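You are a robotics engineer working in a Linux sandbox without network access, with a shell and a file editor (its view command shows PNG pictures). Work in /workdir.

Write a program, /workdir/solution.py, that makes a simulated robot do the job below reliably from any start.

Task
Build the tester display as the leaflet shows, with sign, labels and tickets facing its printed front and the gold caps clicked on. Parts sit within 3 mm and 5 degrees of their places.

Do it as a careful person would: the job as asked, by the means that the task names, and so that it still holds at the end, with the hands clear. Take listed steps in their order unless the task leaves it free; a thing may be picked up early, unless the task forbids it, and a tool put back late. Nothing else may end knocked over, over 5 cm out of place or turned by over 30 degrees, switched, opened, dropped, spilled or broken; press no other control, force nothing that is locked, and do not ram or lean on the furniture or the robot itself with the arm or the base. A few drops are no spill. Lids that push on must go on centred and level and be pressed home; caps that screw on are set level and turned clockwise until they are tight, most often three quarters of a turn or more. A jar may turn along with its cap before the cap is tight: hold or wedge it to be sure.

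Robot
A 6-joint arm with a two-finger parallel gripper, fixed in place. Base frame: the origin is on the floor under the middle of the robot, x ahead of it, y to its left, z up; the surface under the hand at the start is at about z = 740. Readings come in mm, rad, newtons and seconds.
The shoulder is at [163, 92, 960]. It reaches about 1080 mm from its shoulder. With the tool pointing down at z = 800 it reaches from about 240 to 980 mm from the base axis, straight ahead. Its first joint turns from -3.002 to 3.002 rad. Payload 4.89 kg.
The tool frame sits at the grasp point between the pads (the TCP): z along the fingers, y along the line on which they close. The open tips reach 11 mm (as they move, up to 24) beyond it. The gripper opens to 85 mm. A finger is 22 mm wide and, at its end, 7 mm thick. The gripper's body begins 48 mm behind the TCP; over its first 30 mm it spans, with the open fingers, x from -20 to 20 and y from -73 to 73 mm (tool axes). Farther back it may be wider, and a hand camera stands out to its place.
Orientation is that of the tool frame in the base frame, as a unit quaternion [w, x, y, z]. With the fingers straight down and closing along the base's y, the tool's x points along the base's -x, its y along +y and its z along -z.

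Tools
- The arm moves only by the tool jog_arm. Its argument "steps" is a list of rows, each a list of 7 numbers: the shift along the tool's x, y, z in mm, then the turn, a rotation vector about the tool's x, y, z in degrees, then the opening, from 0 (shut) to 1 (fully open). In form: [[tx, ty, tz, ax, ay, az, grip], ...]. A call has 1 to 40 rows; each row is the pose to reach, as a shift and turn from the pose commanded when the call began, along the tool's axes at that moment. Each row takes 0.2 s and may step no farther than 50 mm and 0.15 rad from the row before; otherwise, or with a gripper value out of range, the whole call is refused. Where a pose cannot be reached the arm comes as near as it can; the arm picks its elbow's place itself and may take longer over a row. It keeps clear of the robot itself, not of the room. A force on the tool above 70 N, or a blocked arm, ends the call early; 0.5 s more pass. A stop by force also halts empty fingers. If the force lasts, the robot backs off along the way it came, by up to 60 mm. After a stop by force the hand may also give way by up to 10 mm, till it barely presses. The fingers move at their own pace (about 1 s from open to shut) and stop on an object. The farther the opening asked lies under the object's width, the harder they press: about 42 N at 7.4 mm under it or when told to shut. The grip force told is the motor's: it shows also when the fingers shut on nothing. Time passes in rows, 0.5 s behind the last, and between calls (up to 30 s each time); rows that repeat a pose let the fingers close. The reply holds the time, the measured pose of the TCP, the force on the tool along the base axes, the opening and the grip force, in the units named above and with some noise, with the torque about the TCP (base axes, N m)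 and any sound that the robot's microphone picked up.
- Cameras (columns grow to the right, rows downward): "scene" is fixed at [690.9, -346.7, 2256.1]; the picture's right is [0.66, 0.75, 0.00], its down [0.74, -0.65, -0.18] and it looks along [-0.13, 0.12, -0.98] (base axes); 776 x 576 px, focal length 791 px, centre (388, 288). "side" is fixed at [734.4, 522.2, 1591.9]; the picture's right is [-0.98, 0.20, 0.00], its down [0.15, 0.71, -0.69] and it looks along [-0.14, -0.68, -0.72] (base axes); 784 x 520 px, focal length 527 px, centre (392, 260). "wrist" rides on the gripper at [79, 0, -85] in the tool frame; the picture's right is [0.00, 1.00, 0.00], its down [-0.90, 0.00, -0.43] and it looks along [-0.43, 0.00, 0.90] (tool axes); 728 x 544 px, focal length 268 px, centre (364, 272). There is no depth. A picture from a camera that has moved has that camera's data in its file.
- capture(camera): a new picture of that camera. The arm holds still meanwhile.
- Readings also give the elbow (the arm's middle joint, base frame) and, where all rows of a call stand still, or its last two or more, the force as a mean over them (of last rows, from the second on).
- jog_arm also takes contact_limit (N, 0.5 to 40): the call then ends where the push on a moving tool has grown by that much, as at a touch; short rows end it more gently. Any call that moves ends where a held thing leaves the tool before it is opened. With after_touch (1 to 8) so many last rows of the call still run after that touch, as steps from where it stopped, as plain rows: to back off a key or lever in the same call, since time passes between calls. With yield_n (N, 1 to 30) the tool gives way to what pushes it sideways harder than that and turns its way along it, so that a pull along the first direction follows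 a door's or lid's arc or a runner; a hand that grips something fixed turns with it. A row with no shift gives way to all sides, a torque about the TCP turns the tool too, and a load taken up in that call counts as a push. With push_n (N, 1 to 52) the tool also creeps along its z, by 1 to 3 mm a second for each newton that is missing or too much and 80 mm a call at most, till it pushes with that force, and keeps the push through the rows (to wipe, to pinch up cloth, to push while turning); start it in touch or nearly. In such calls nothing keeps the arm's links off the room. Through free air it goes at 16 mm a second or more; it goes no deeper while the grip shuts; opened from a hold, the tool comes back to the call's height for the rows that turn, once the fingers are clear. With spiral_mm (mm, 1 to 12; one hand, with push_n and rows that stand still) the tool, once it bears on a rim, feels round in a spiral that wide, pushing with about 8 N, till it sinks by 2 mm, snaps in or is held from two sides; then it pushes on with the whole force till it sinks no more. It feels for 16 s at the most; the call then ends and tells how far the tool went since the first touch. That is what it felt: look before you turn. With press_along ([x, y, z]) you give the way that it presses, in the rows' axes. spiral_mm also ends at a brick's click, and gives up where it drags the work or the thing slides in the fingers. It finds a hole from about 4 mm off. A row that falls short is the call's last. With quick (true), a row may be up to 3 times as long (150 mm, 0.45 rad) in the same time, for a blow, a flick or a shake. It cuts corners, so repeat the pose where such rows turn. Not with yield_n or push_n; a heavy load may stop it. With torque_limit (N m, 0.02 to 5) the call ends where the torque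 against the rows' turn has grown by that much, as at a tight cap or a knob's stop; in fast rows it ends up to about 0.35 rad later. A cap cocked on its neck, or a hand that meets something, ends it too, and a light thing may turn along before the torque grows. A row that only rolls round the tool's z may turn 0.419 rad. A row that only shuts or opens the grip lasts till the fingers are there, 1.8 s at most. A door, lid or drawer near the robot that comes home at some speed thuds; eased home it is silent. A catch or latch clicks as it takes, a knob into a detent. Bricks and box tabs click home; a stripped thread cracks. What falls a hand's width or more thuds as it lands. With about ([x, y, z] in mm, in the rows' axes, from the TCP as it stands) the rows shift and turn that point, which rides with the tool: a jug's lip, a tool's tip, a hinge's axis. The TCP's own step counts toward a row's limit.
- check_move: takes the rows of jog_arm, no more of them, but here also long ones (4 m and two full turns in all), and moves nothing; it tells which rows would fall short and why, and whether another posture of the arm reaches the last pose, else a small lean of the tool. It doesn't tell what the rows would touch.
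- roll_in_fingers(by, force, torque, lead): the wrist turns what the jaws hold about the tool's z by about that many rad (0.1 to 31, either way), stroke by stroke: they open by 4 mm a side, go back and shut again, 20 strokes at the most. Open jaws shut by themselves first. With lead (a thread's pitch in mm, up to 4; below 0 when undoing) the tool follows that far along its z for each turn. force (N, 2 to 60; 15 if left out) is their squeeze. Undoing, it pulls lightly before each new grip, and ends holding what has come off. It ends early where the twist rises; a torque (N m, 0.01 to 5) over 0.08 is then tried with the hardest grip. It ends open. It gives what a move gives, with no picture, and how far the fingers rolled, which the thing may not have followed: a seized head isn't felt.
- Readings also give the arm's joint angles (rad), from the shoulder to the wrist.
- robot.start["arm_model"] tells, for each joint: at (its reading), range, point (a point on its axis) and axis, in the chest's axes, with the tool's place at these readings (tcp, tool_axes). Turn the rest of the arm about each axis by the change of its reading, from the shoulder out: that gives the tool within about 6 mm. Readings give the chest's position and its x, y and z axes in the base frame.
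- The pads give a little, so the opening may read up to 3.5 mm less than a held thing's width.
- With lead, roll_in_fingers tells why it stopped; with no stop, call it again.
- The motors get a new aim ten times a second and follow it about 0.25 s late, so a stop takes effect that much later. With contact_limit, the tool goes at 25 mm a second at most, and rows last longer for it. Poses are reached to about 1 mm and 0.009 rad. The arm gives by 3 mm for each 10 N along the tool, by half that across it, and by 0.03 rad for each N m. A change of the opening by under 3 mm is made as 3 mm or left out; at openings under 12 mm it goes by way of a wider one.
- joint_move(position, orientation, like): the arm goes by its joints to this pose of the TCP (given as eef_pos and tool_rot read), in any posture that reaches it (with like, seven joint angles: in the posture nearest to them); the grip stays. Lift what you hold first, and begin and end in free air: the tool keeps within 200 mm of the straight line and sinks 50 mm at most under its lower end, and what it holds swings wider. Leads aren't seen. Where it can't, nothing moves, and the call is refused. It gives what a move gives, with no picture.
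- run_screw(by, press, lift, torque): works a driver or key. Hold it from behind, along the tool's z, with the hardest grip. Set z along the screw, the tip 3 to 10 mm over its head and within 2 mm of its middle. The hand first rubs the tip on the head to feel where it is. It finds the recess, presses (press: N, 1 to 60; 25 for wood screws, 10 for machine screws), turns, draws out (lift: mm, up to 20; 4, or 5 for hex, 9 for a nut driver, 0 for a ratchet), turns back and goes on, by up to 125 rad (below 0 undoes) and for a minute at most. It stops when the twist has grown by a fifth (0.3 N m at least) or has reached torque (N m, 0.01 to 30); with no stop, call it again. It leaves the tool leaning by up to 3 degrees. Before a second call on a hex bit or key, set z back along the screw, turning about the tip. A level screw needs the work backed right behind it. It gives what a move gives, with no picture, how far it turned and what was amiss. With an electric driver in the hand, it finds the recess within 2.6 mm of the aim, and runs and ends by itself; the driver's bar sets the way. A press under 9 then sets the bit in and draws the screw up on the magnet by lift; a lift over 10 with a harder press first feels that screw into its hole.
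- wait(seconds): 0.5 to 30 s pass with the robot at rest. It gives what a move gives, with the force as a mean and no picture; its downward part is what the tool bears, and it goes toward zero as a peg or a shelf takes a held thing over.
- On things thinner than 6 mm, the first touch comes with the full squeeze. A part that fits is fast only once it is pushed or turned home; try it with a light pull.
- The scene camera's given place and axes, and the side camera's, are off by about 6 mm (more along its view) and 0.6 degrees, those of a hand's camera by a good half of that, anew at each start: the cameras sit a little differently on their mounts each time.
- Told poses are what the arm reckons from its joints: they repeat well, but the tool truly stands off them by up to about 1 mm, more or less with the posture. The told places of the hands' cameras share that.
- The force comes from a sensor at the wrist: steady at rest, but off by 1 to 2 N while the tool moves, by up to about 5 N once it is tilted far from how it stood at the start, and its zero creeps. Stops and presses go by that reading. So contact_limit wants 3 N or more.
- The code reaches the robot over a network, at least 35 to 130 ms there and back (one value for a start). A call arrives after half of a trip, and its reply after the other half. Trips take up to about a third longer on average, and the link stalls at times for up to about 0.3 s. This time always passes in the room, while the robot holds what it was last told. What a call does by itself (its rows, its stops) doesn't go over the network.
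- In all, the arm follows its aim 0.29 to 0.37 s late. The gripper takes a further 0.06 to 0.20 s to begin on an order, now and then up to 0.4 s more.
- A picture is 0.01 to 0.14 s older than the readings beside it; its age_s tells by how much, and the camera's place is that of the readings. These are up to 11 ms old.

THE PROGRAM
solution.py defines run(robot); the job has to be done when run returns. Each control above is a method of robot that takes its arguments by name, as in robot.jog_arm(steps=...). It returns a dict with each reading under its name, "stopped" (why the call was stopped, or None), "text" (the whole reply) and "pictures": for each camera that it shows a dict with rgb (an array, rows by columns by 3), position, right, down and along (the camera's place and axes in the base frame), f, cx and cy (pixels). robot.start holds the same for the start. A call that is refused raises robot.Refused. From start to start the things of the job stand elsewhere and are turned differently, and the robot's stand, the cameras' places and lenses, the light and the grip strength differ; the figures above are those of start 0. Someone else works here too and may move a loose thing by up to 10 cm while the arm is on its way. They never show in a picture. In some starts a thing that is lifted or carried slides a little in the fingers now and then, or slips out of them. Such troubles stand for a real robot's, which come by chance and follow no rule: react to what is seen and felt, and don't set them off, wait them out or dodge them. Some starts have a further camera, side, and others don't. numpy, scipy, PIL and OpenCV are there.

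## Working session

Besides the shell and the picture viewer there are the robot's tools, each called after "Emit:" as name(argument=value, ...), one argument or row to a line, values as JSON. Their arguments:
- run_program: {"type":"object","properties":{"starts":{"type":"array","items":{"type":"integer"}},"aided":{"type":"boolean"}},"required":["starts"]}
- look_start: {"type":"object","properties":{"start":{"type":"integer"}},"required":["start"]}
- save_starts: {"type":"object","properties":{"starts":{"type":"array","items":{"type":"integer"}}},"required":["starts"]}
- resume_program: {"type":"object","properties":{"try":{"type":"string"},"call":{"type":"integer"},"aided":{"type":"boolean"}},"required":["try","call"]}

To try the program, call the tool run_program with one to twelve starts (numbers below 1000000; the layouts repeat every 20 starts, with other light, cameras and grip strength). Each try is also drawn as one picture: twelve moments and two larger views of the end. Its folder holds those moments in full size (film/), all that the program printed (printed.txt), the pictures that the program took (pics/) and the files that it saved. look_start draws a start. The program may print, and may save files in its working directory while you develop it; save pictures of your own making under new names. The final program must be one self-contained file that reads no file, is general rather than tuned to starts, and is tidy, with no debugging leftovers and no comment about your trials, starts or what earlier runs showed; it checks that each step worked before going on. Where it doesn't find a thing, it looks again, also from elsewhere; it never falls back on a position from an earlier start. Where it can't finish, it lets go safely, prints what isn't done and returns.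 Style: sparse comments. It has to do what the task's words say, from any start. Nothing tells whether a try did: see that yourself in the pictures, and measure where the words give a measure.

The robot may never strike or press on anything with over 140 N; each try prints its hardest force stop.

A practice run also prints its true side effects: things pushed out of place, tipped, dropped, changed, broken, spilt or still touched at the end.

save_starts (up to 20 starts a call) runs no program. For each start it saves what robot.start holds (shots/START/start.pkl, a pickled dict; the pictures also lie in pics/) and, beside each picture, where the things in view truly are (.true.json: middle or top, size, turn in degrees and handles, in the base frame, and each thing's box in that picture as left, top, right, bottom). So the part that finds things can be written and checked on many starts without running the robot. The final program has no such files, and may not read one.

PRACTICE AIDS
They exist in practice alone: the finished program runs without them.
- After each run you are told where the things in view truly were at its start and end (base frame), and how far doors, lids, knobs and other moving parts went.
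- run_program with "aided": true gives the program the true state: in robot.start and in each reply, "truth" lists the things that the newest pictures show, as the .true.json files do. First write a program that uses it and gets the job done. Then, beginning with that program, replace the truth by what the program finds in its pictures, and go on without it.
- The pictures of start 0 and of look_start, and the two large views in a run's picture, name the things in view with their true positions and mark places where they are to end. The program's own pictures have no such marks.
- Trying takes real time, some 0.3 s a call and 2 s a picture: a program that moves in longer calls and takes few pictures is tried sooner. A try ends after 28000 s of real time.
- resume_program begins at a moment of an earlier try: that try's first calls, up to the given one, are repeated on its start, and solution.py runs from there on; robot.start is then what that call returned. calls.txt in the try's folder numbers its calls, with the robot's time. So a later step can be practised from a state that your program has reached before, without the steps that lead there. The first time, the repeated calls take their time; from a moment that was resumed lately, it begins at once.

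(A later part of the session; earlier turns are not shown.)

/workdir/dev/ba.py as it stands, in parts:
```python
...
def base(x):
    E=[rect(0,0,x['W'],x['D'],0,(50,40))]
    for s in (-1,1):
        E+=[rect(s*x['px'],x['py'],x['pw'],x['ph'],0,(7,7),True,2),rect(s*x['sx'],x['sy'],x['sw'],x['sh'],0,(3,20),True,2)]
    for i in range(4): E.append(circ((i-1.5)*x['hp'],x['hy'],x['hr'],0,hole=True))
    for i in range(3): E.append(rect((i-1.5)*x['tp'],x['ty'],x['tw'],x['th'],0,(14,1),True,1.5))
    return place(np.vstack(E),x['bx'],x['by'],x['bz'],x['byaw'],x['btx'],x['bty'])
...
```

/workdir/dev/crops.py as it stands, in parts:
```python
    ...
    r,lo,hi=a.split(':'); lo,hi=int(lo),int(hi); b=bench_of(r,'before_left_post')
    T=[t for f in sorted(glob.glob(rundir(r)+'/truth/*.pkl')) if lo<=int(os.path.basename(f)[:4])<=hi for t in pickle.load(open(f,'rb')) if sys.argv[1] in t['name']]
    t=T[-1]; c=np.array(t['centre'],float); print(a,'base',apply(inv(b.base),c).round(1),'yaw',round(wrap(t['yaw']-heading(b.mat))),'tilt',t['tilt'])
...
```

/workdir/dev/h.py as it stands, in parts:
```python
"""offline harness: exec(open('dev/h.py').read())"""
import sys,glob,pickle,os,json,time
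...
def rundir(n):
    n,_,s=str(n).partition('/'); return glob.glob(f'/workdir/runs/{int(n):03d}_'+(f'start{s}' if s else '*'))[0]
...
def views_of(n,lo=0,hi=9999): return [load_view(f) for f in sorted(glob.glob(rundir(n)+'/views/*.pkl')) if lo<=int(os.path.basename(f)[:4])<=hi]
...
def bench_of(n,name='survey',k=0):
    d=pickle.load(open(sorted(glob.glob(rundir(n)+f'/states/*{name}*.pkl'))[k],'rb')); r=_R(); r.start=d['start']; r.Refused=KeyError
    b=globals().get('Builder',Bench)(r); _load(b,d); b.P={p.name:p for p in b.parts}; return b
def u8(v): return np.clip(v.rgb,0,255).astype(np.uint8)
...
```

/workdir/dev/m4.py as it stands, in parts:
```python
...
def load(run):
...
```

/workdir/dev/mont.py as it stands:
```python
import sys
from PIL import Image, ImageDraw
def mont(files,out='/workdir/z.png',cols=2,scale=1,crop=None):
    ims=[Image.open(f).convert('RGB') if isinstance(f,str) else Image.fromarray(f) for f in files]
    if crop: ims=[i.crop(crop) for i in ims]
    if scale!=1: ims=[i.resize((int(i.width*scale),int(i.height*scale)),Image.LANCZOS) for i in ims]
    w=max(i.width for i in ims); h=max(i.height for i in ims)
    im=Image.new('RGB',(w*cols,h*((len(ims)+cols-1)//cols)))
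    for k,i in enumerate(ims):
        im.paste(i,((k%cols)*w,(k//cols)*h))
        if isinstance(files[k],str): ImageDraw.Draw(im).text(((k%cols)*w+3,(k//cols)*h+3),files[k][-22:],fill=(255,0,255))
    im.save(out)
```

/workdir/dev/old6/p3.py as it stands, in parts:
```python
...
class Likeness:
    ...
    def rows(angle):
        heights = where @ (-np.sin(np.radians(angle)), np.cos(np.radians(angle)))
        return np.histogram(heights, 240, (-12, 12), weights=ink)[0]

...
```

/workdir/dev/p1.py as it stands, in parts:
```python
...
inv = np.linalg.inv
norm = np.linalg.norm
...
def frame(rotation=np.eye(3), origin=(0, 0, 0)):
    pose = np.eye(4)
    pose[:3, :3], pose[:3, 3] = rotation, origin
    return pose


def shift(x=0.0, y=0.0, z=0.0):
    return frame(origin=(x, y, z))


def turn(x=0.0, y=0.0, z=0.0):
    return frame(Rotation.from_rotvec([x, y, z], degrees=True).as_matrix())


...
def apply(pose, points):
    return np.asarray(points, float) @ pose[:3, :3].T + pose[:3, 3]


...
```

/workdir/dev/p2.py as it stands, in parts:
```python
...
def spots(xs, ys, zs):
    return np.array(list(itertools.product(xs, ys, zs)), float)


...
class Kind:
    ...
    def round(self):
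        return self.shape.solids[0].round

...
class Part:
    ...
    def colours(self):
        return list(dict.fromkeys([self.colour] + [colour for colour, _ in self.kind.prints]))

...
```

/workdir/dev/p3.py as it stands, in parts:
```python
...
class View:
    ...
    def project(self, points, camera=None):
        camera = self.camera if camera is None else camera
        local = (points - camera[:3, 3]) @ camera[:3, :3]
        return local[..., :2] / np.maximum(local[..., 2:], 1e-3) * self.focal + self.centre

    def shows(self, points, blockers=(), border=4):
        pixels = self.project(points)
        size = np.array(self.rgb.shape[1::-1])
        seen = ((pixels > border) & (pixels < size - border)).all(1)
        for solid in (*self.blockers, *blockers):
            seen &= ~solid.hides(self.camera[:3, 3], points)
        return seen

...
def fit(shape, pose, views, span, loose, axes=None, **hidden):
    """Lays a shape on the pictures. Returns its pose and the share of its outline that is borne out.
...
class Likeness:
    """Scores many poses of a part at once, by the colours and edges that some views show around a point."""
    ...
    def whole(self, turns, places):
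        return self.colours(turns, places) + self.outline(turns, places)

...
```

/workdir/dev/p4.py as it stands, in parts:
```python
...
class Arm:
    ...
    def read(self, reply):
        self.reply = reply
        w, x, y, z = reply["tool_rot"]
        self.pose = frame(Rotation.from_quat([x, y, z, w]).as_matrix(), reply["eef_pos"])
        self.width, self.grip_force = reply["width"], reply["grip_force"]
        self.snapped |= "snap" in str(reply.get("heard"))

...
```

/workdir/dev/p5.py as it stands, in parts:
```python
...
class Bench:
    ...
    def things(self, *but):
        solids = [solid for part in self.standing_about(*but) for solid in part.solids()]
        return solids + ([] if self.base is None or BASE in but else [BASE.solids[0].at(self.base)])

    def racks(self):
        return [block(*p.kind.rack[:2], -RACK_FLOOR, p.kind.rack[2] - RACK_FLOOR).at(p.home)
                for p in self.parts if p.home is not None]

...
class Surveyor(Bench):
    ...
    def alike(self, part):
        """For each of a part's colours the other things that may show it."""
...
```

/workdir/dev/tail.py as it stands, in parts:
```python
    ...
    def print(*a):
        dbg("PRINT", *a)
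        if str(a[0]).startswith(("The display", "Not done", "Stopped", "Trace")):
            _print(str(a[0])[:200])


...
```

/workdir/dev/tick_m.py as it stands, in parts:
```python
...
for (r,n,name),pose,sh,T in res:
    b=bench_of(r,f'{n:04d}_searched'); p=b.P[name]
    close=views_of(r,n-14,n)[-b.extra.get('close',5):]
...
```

View /tmp/a.png

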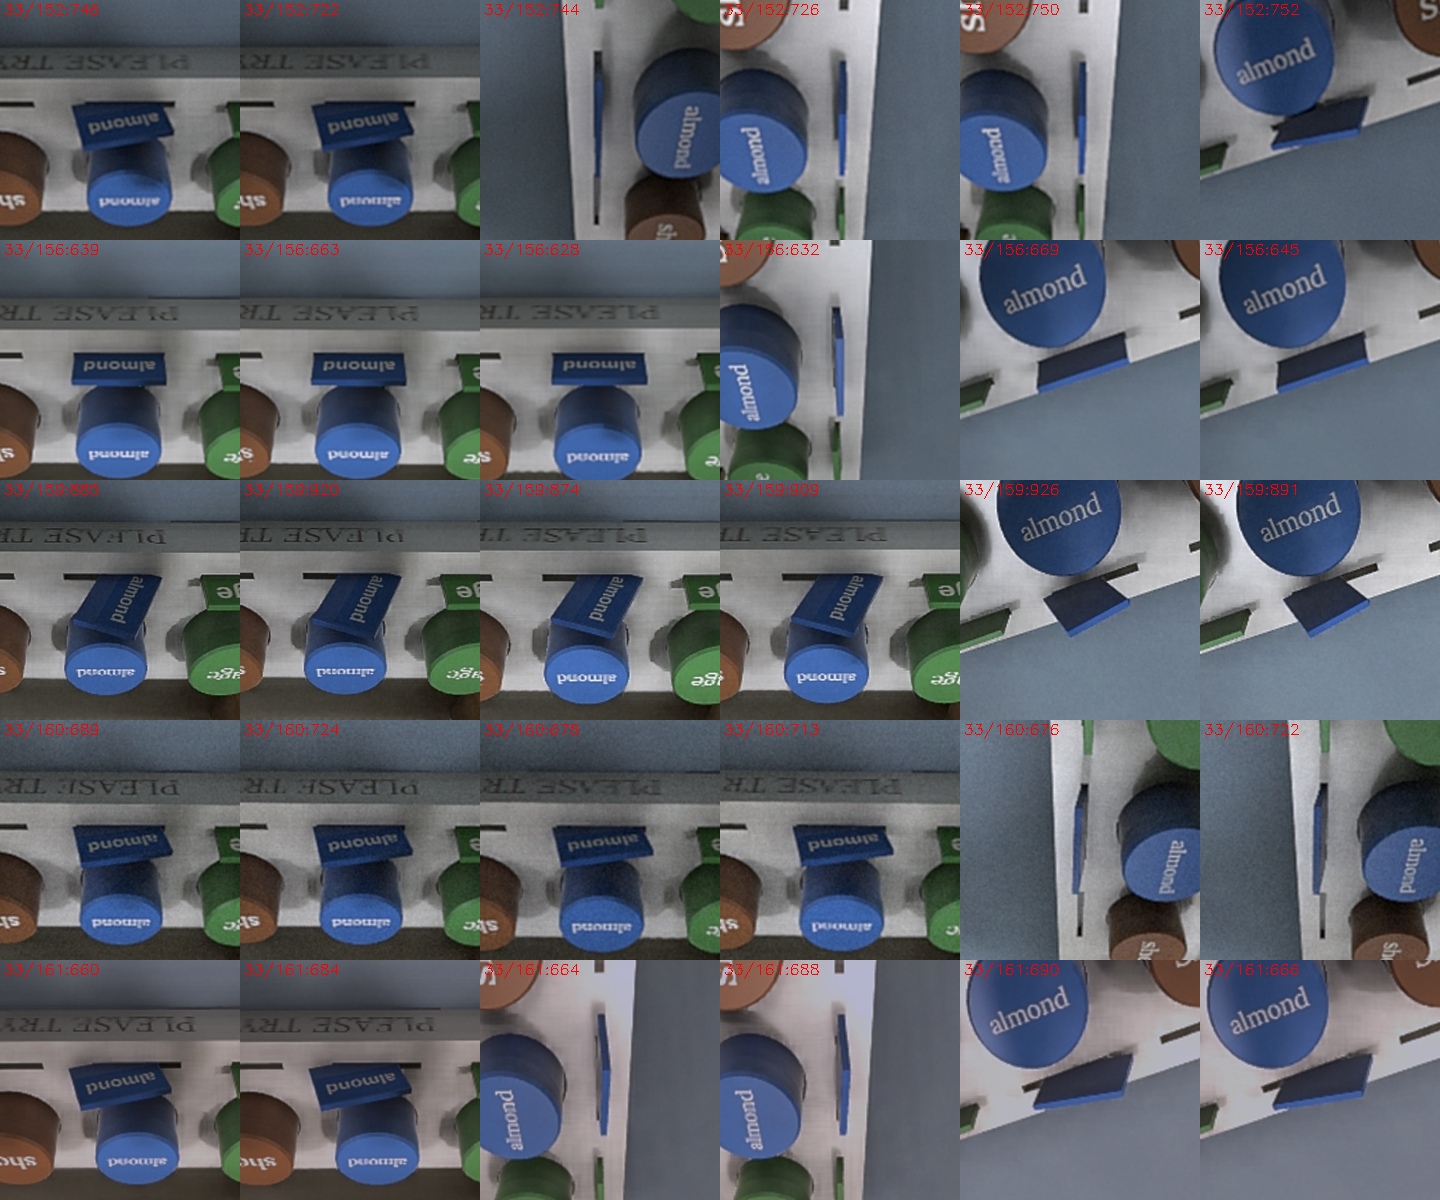

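```bash
cd /workdir; export OMP_NUM_THREADS=1 OPENBLAS_NUM_THREADS=1; for s in 152 156 159 160 161; do ls runs/033_start$s/states | grep searched_blue_t | head -1 | sed "s/^/33\/$s:/; s/_sea.*//"; done | sed 's/:0/:/' | tr '\n' ' ' > /tmp/c.txt; cat /tmp/c.txt; echo; for c in $(cat /tmp/c.txt); do L=2 python3 dev/find_t.py $c | cut -c1-100 | head -7; done; sed -n '/^def coloured/,/^def white_of/p;/^def evidence/,/^def blobs/p' dev/p3.py
```

```text
33/152:728 33/156:634 33/159:880 33/160:684 33/161:666 
33/152:728 blue ticket 5v 5s share 0.00
33/156:634 blue ticket 5v 6s share 0.00
33/159:880 blue ticket 5v 5s share 0.00
33/160:684 blue ticket 5v 5s share 0.00
33/161:666 blue ticket 5v 5s share 0.00
def coloured(rgb, colour):
    """How well white-balanced pixels match a colour, from 0 to 1."""
    hue, tolerance, low, high = COLOURS[colour]
    hsv = cv2.cvtColor(np.float32(rgb).reshape(len(rgb), -1, 3), cv2.COLOR_RGB2HSV).reshape(rgb.shape)
    match = np.clip((tolerance - np.abs(wrap(hsv[..., 0] - hue))) / 4 + 0.5, 0, 1)
    match *= np.clip(np.minimum(hsv[..., 1] - low, high + 0.02 - hsv[..., 1]) / 0.06 + 0.5, 0, 1)
    darkest, brightest = BRIGHTNESS.get(colour, (25, 999))
    return np.float32(match * (hsv[..., 2] > darkest) * (hsv[..., 2] < brightest))


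def white_of(view):
def evidence(view, colour, alike):
    """1 where a picture shows a colour, 0 where that may be one of the alike things or it is dark, else -1."""
    rgb = cv2.GaussianBlur(view.rgb, (0, 0), 0.7)
    image = coloured(rgb, "dark") - 1
    if colour in ("steel", "mirror"):
        image = np.maximum(image, coloured(rgb, "mat") * (colour == "mirror") - 1)
        rgb, colour = rgb * (245 / white_of(view).mean()), "steel"
    rows, columns = np.nonzero(coloured(rgb, colour) > 0.5)
    image[rows, columns] = ~view.covered(np.c_[columns, rows], alike + view.blockers)
    return cv2.morphologyEx(image, cv2.MORPH_CLOSE, np.ones((5, 5)))


def edge_field(view):
    """The direction of a picture's edges as cosine and sine of twice their angle, shorter where they are faint."""
    rgb = cv2.GaussianBlur(np.sqrt(view.rgb + 5), (0, 0), 0.7)
    dy, dx = np.gradient(rgb, axis=(0, 1))
    field = cv2.GaussianBlur(np.dstack([(dy ** 2 - dx ** 2).sum(2), -2 * (dx * dy).sum(2)]), (0, 0), 0.8)
    return cv2.GaussianBlur(field / (norm(field, axis=2, keepdims=True) + 0.15), (0, 0), 1.0)


def blobs(shape, views, images, mat, hiding, floors, near):
```

```bash
cd /workdir; export OMP_NUM_THREADS=1 OPENBLAS_NUM_THREADS=1; cat > /tmp/t2.py <<'E'
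exec(open('dev/h.py').read())
LEVEL=0; rows=[]
for c in open('/tmp/c.txt').read().split():
    r,n=c.split(':'); n=int(n)
    b=bench_of(r,f'{n:04d}_searched'); p=b.P['blue ticket']; close=views_of(r,n-14,n)[-5:]; m=b.extra['middle']
    T=[t for f in sorted(glob.glob(rundir(r)+'/truth/*.pkl')) if n-14<=int(os.path.basename(f)[:4])<=n for t in pickle.load(open(f,'rb')) if 'blue name' in t['name']][-1]
    about=b.things(p)+b.racks(); L=Likeness(p,close,b.alike(p),about,m,b.base[2,3]-19)
    best=[]
    for s in (-1,1):
        for lean in (-4,0,4):
            pose=frame((b.base@turn(x=lean)@turn(y=s*T['tilt']*(T['tilt']>5)))[:3,:3],T['centre'])
            best.append((L.whole(pose[None,:3,:3],pose[None,:3,3])[0],L.colours(pose[None,:3,:3],pose[None,:3,3])[0],s,lean,pose))
    w,col,s,lean,pose=max(best,key=lambda x:x[0]); P=pose@shift(*-p.kind.shape.middle)
    print(c,'around',apply(inv(b.base),m).round(),'true whole',round(w,2),'colours',round(col,2),s,lean,'fit',round(fit(p.kind.shape,P,close,(1.5,1.5,2,6,6,2),(3,3,4,12,12,4),pose,blockers=about)[1],2))
    ims=[]
    for v,im in zip(close,L.images):
        S=45*268/norm(v.camera[:3,3]-m); px=v.project(np.array(T['centre'],float)); M=np.float32([[75/S,0,75-px[0]*75/S],[0,75/S,75-px[1]*75/S]])
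        ims+=[cv2.warpAffine(u8(v),M,(150,150)),cv2.warpAffine(np.uint8(127+127*im.repeat(3,2)),M,(150,150))]
    rows.append(np.hstack(ims))
cv2.imwrite('/tmp/a.png',np.vstack(rows)[...,::-1])
E
python3 /tmp/t2.py
```

```text
33/152:728 around [-30. -77.  13.] true whole -0.0 colours -0.07 -1 0 fit 0.92
33/156:634 around [-27. -81.  17.] true whole -0.18 colours -0.23 -1 0 fit 0.92
33/159:880 around [-37. -77.  18.] true whole -0.04 colours -0.14 -1 0 fit 0.88
33/160:684 around [-33. -80.  18.] true whole -0.08 colours -0.21 -1 4 fit 0.81
33/161:666 around [-32. -77.   0.] true whole -0.26 colours -0.29 -1 4 fit 0.85
```

View /tmp/a.png

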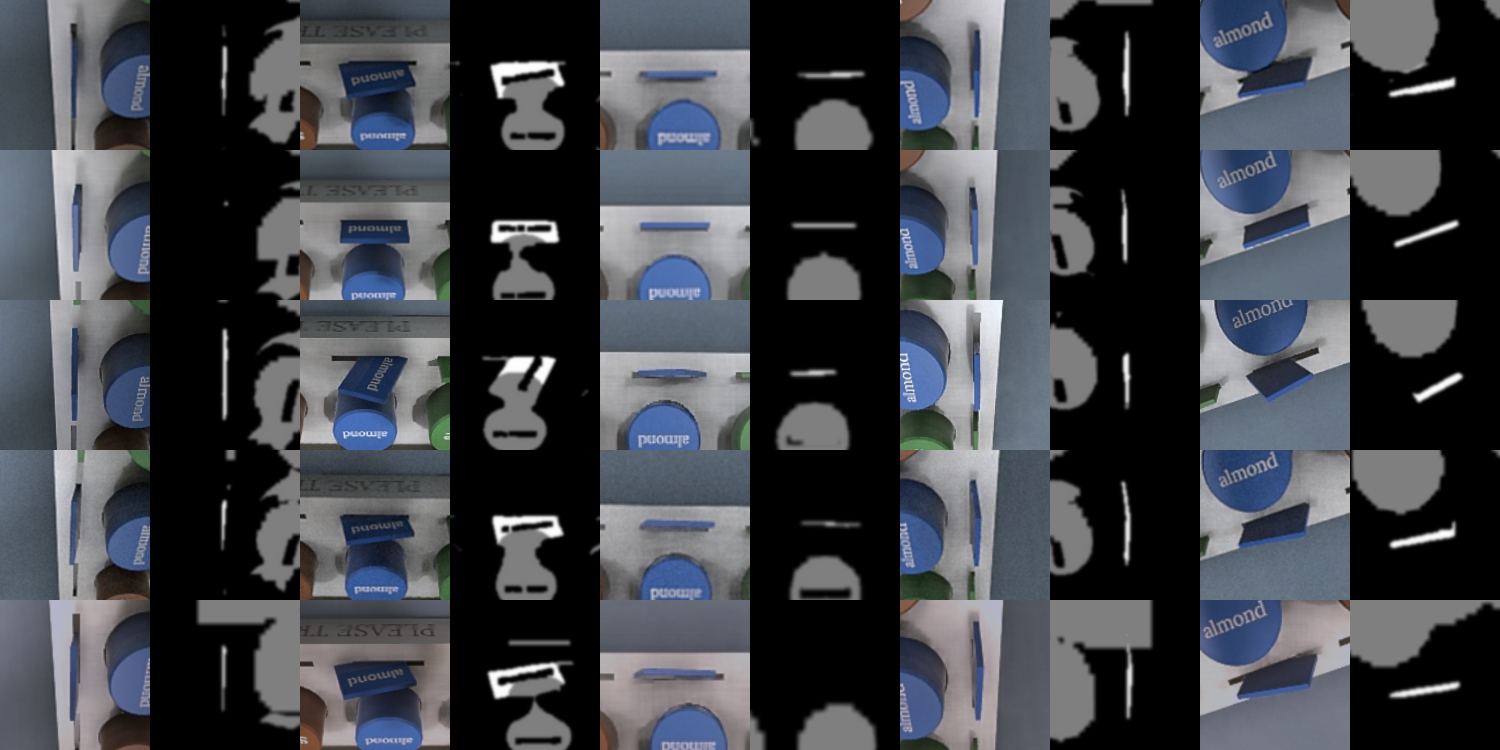

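```bash
cd /workdir; export OMP_NUM_THREADS=1 OPENBLAS_NUM_THREADS=1; grep -n "evidence(\|Likeness(\|prints" dev/p?.py | cut -c1-170; cat > /tmp/t3.py <<'E'
exec(open('dev/h.py').read())
LEVEL=0
for c in open('/tmp/c.txt').read().split():
    r,n=c.split(':'); n=int(n)
    b=bench_of(r,f'{n:04d}_searched'); close=views_of(r,n-14,n)[-5:]
    T=[t for f in sorted(glob.glob(rundir(r)+'/truth/*.pkl')) if n-14<=int(os.path.basename(f)[:4])<=n for t in pickle.load(open(f,'rb')) if 'blue name' in t['name']][-1]
    c0=np.array(T['centre'],float); v=close[-1]
    hsv=lambda v,p: cv2.cvtColor(np.float32(v.colours(p)).reshape(-1,1,3),cv2.COLOR_RGB2HSV).reshape(-1,3)
    pts=c0+spots((-5,0,5),[1.5],(0,3))@b.base[:3,:3].T
    g=apply(b.mat,spots(np.arange(-150,150,5),np.arange(-150,-40,5),[0])); g=g[close[1].shows(g,b.things())]; h=hsv(close[1],g); d=h[:,2]<np.percentile(h[:,2],5)
    print(c,'back',np.median(hsv(v,pts),0).round(2),'mat',np.median(h,0).round(2),'darkest mat',np.median(h[d],0).round(2))
E
python3 /tmp/t3.py
```

```text
dev/p2.py:76:    prints: tuple = ()          # other colours than its own, and the solids within which it has them
dev/p2.py:121:            twins=FOUR_WAYS, prints=[("white", block(220, 9, -9, 99)), ("sign", block(180, 2.5, 2, 86, y=-2)),
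dev/p2.py:142:              twins=END_FOR_END, prints=[("white", block(24, 12, 17, 57, y=-14))])
dev/p2.py:153:           prints=[("mirror", drum(25, -2, 47))])
dev/p2.py:190:        return list(dict.fromkeys([self.colour] + [colour for colour, _ in self.kind.prints]))
dev/p3.py:277:def evidence(view, colour, alike):
dev/p3.py:329:        for colour, solid in part.kind.prints:
dev/p3.py:340:            image = np.dstack([evidence(view, colour, alike[colour]) for colour in part.colours])
dev/p5.py:361:        likeness = Likeness(part, views, self.alike(part), about, around, floor - 1)
dev/p5.py:402:        images = [np.max([evidence(view, colour, alike[colour]) for colour in part.own_colours], axis=0)
33/152:728 back [225.91   0.32  51.97] mat [210.59   0.22 108.13] darkest mat [206.1    0.2   71.32]
33/156:634 back [224.13   0.3   58.55] mat [210.11   0.21 125.86] darkest mat [207.53   0.19  90.2 ]
33/159:880 back [225.18   0.27  58.77] mat [210.62   0.22 132.26] darkest mat [206.89   0.2   83.66]
33/160:684 back [220.07   0.38  56.46] mat [210.48   0.22 112.36] darkest mat [209.07   0.21  85.52]
33/161:666 back [235.77   0.24  61.39] mat [223.     0.14 121.  ] darkest mat [221.48   0.13  83.27]
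```

```bash
cd /workdir; ls; wc -l dev/p*.py solution.py; ls runs 2>/dev/null | tail -5
```

```text
__pycache__
dev
m_scene0.png
m_scene1.png
m_scene2.png
m_scene3.png
m_scene4.png
pics
runs
shots
solution.py
start0
z.png
z1.png
z2.png
z3.png
z4.png
z5.png
   243 dev/p1.py
   238 dev/p2.py
   532 dev/p3.py
   180 dev/p4.py
   442 dev/p5.py
   802 dev/p6.py
    24 dev/plans.py
  2387 solution.py
  4848 total
033_start159
033_start160
033_start161
033_start162
033_start163
```

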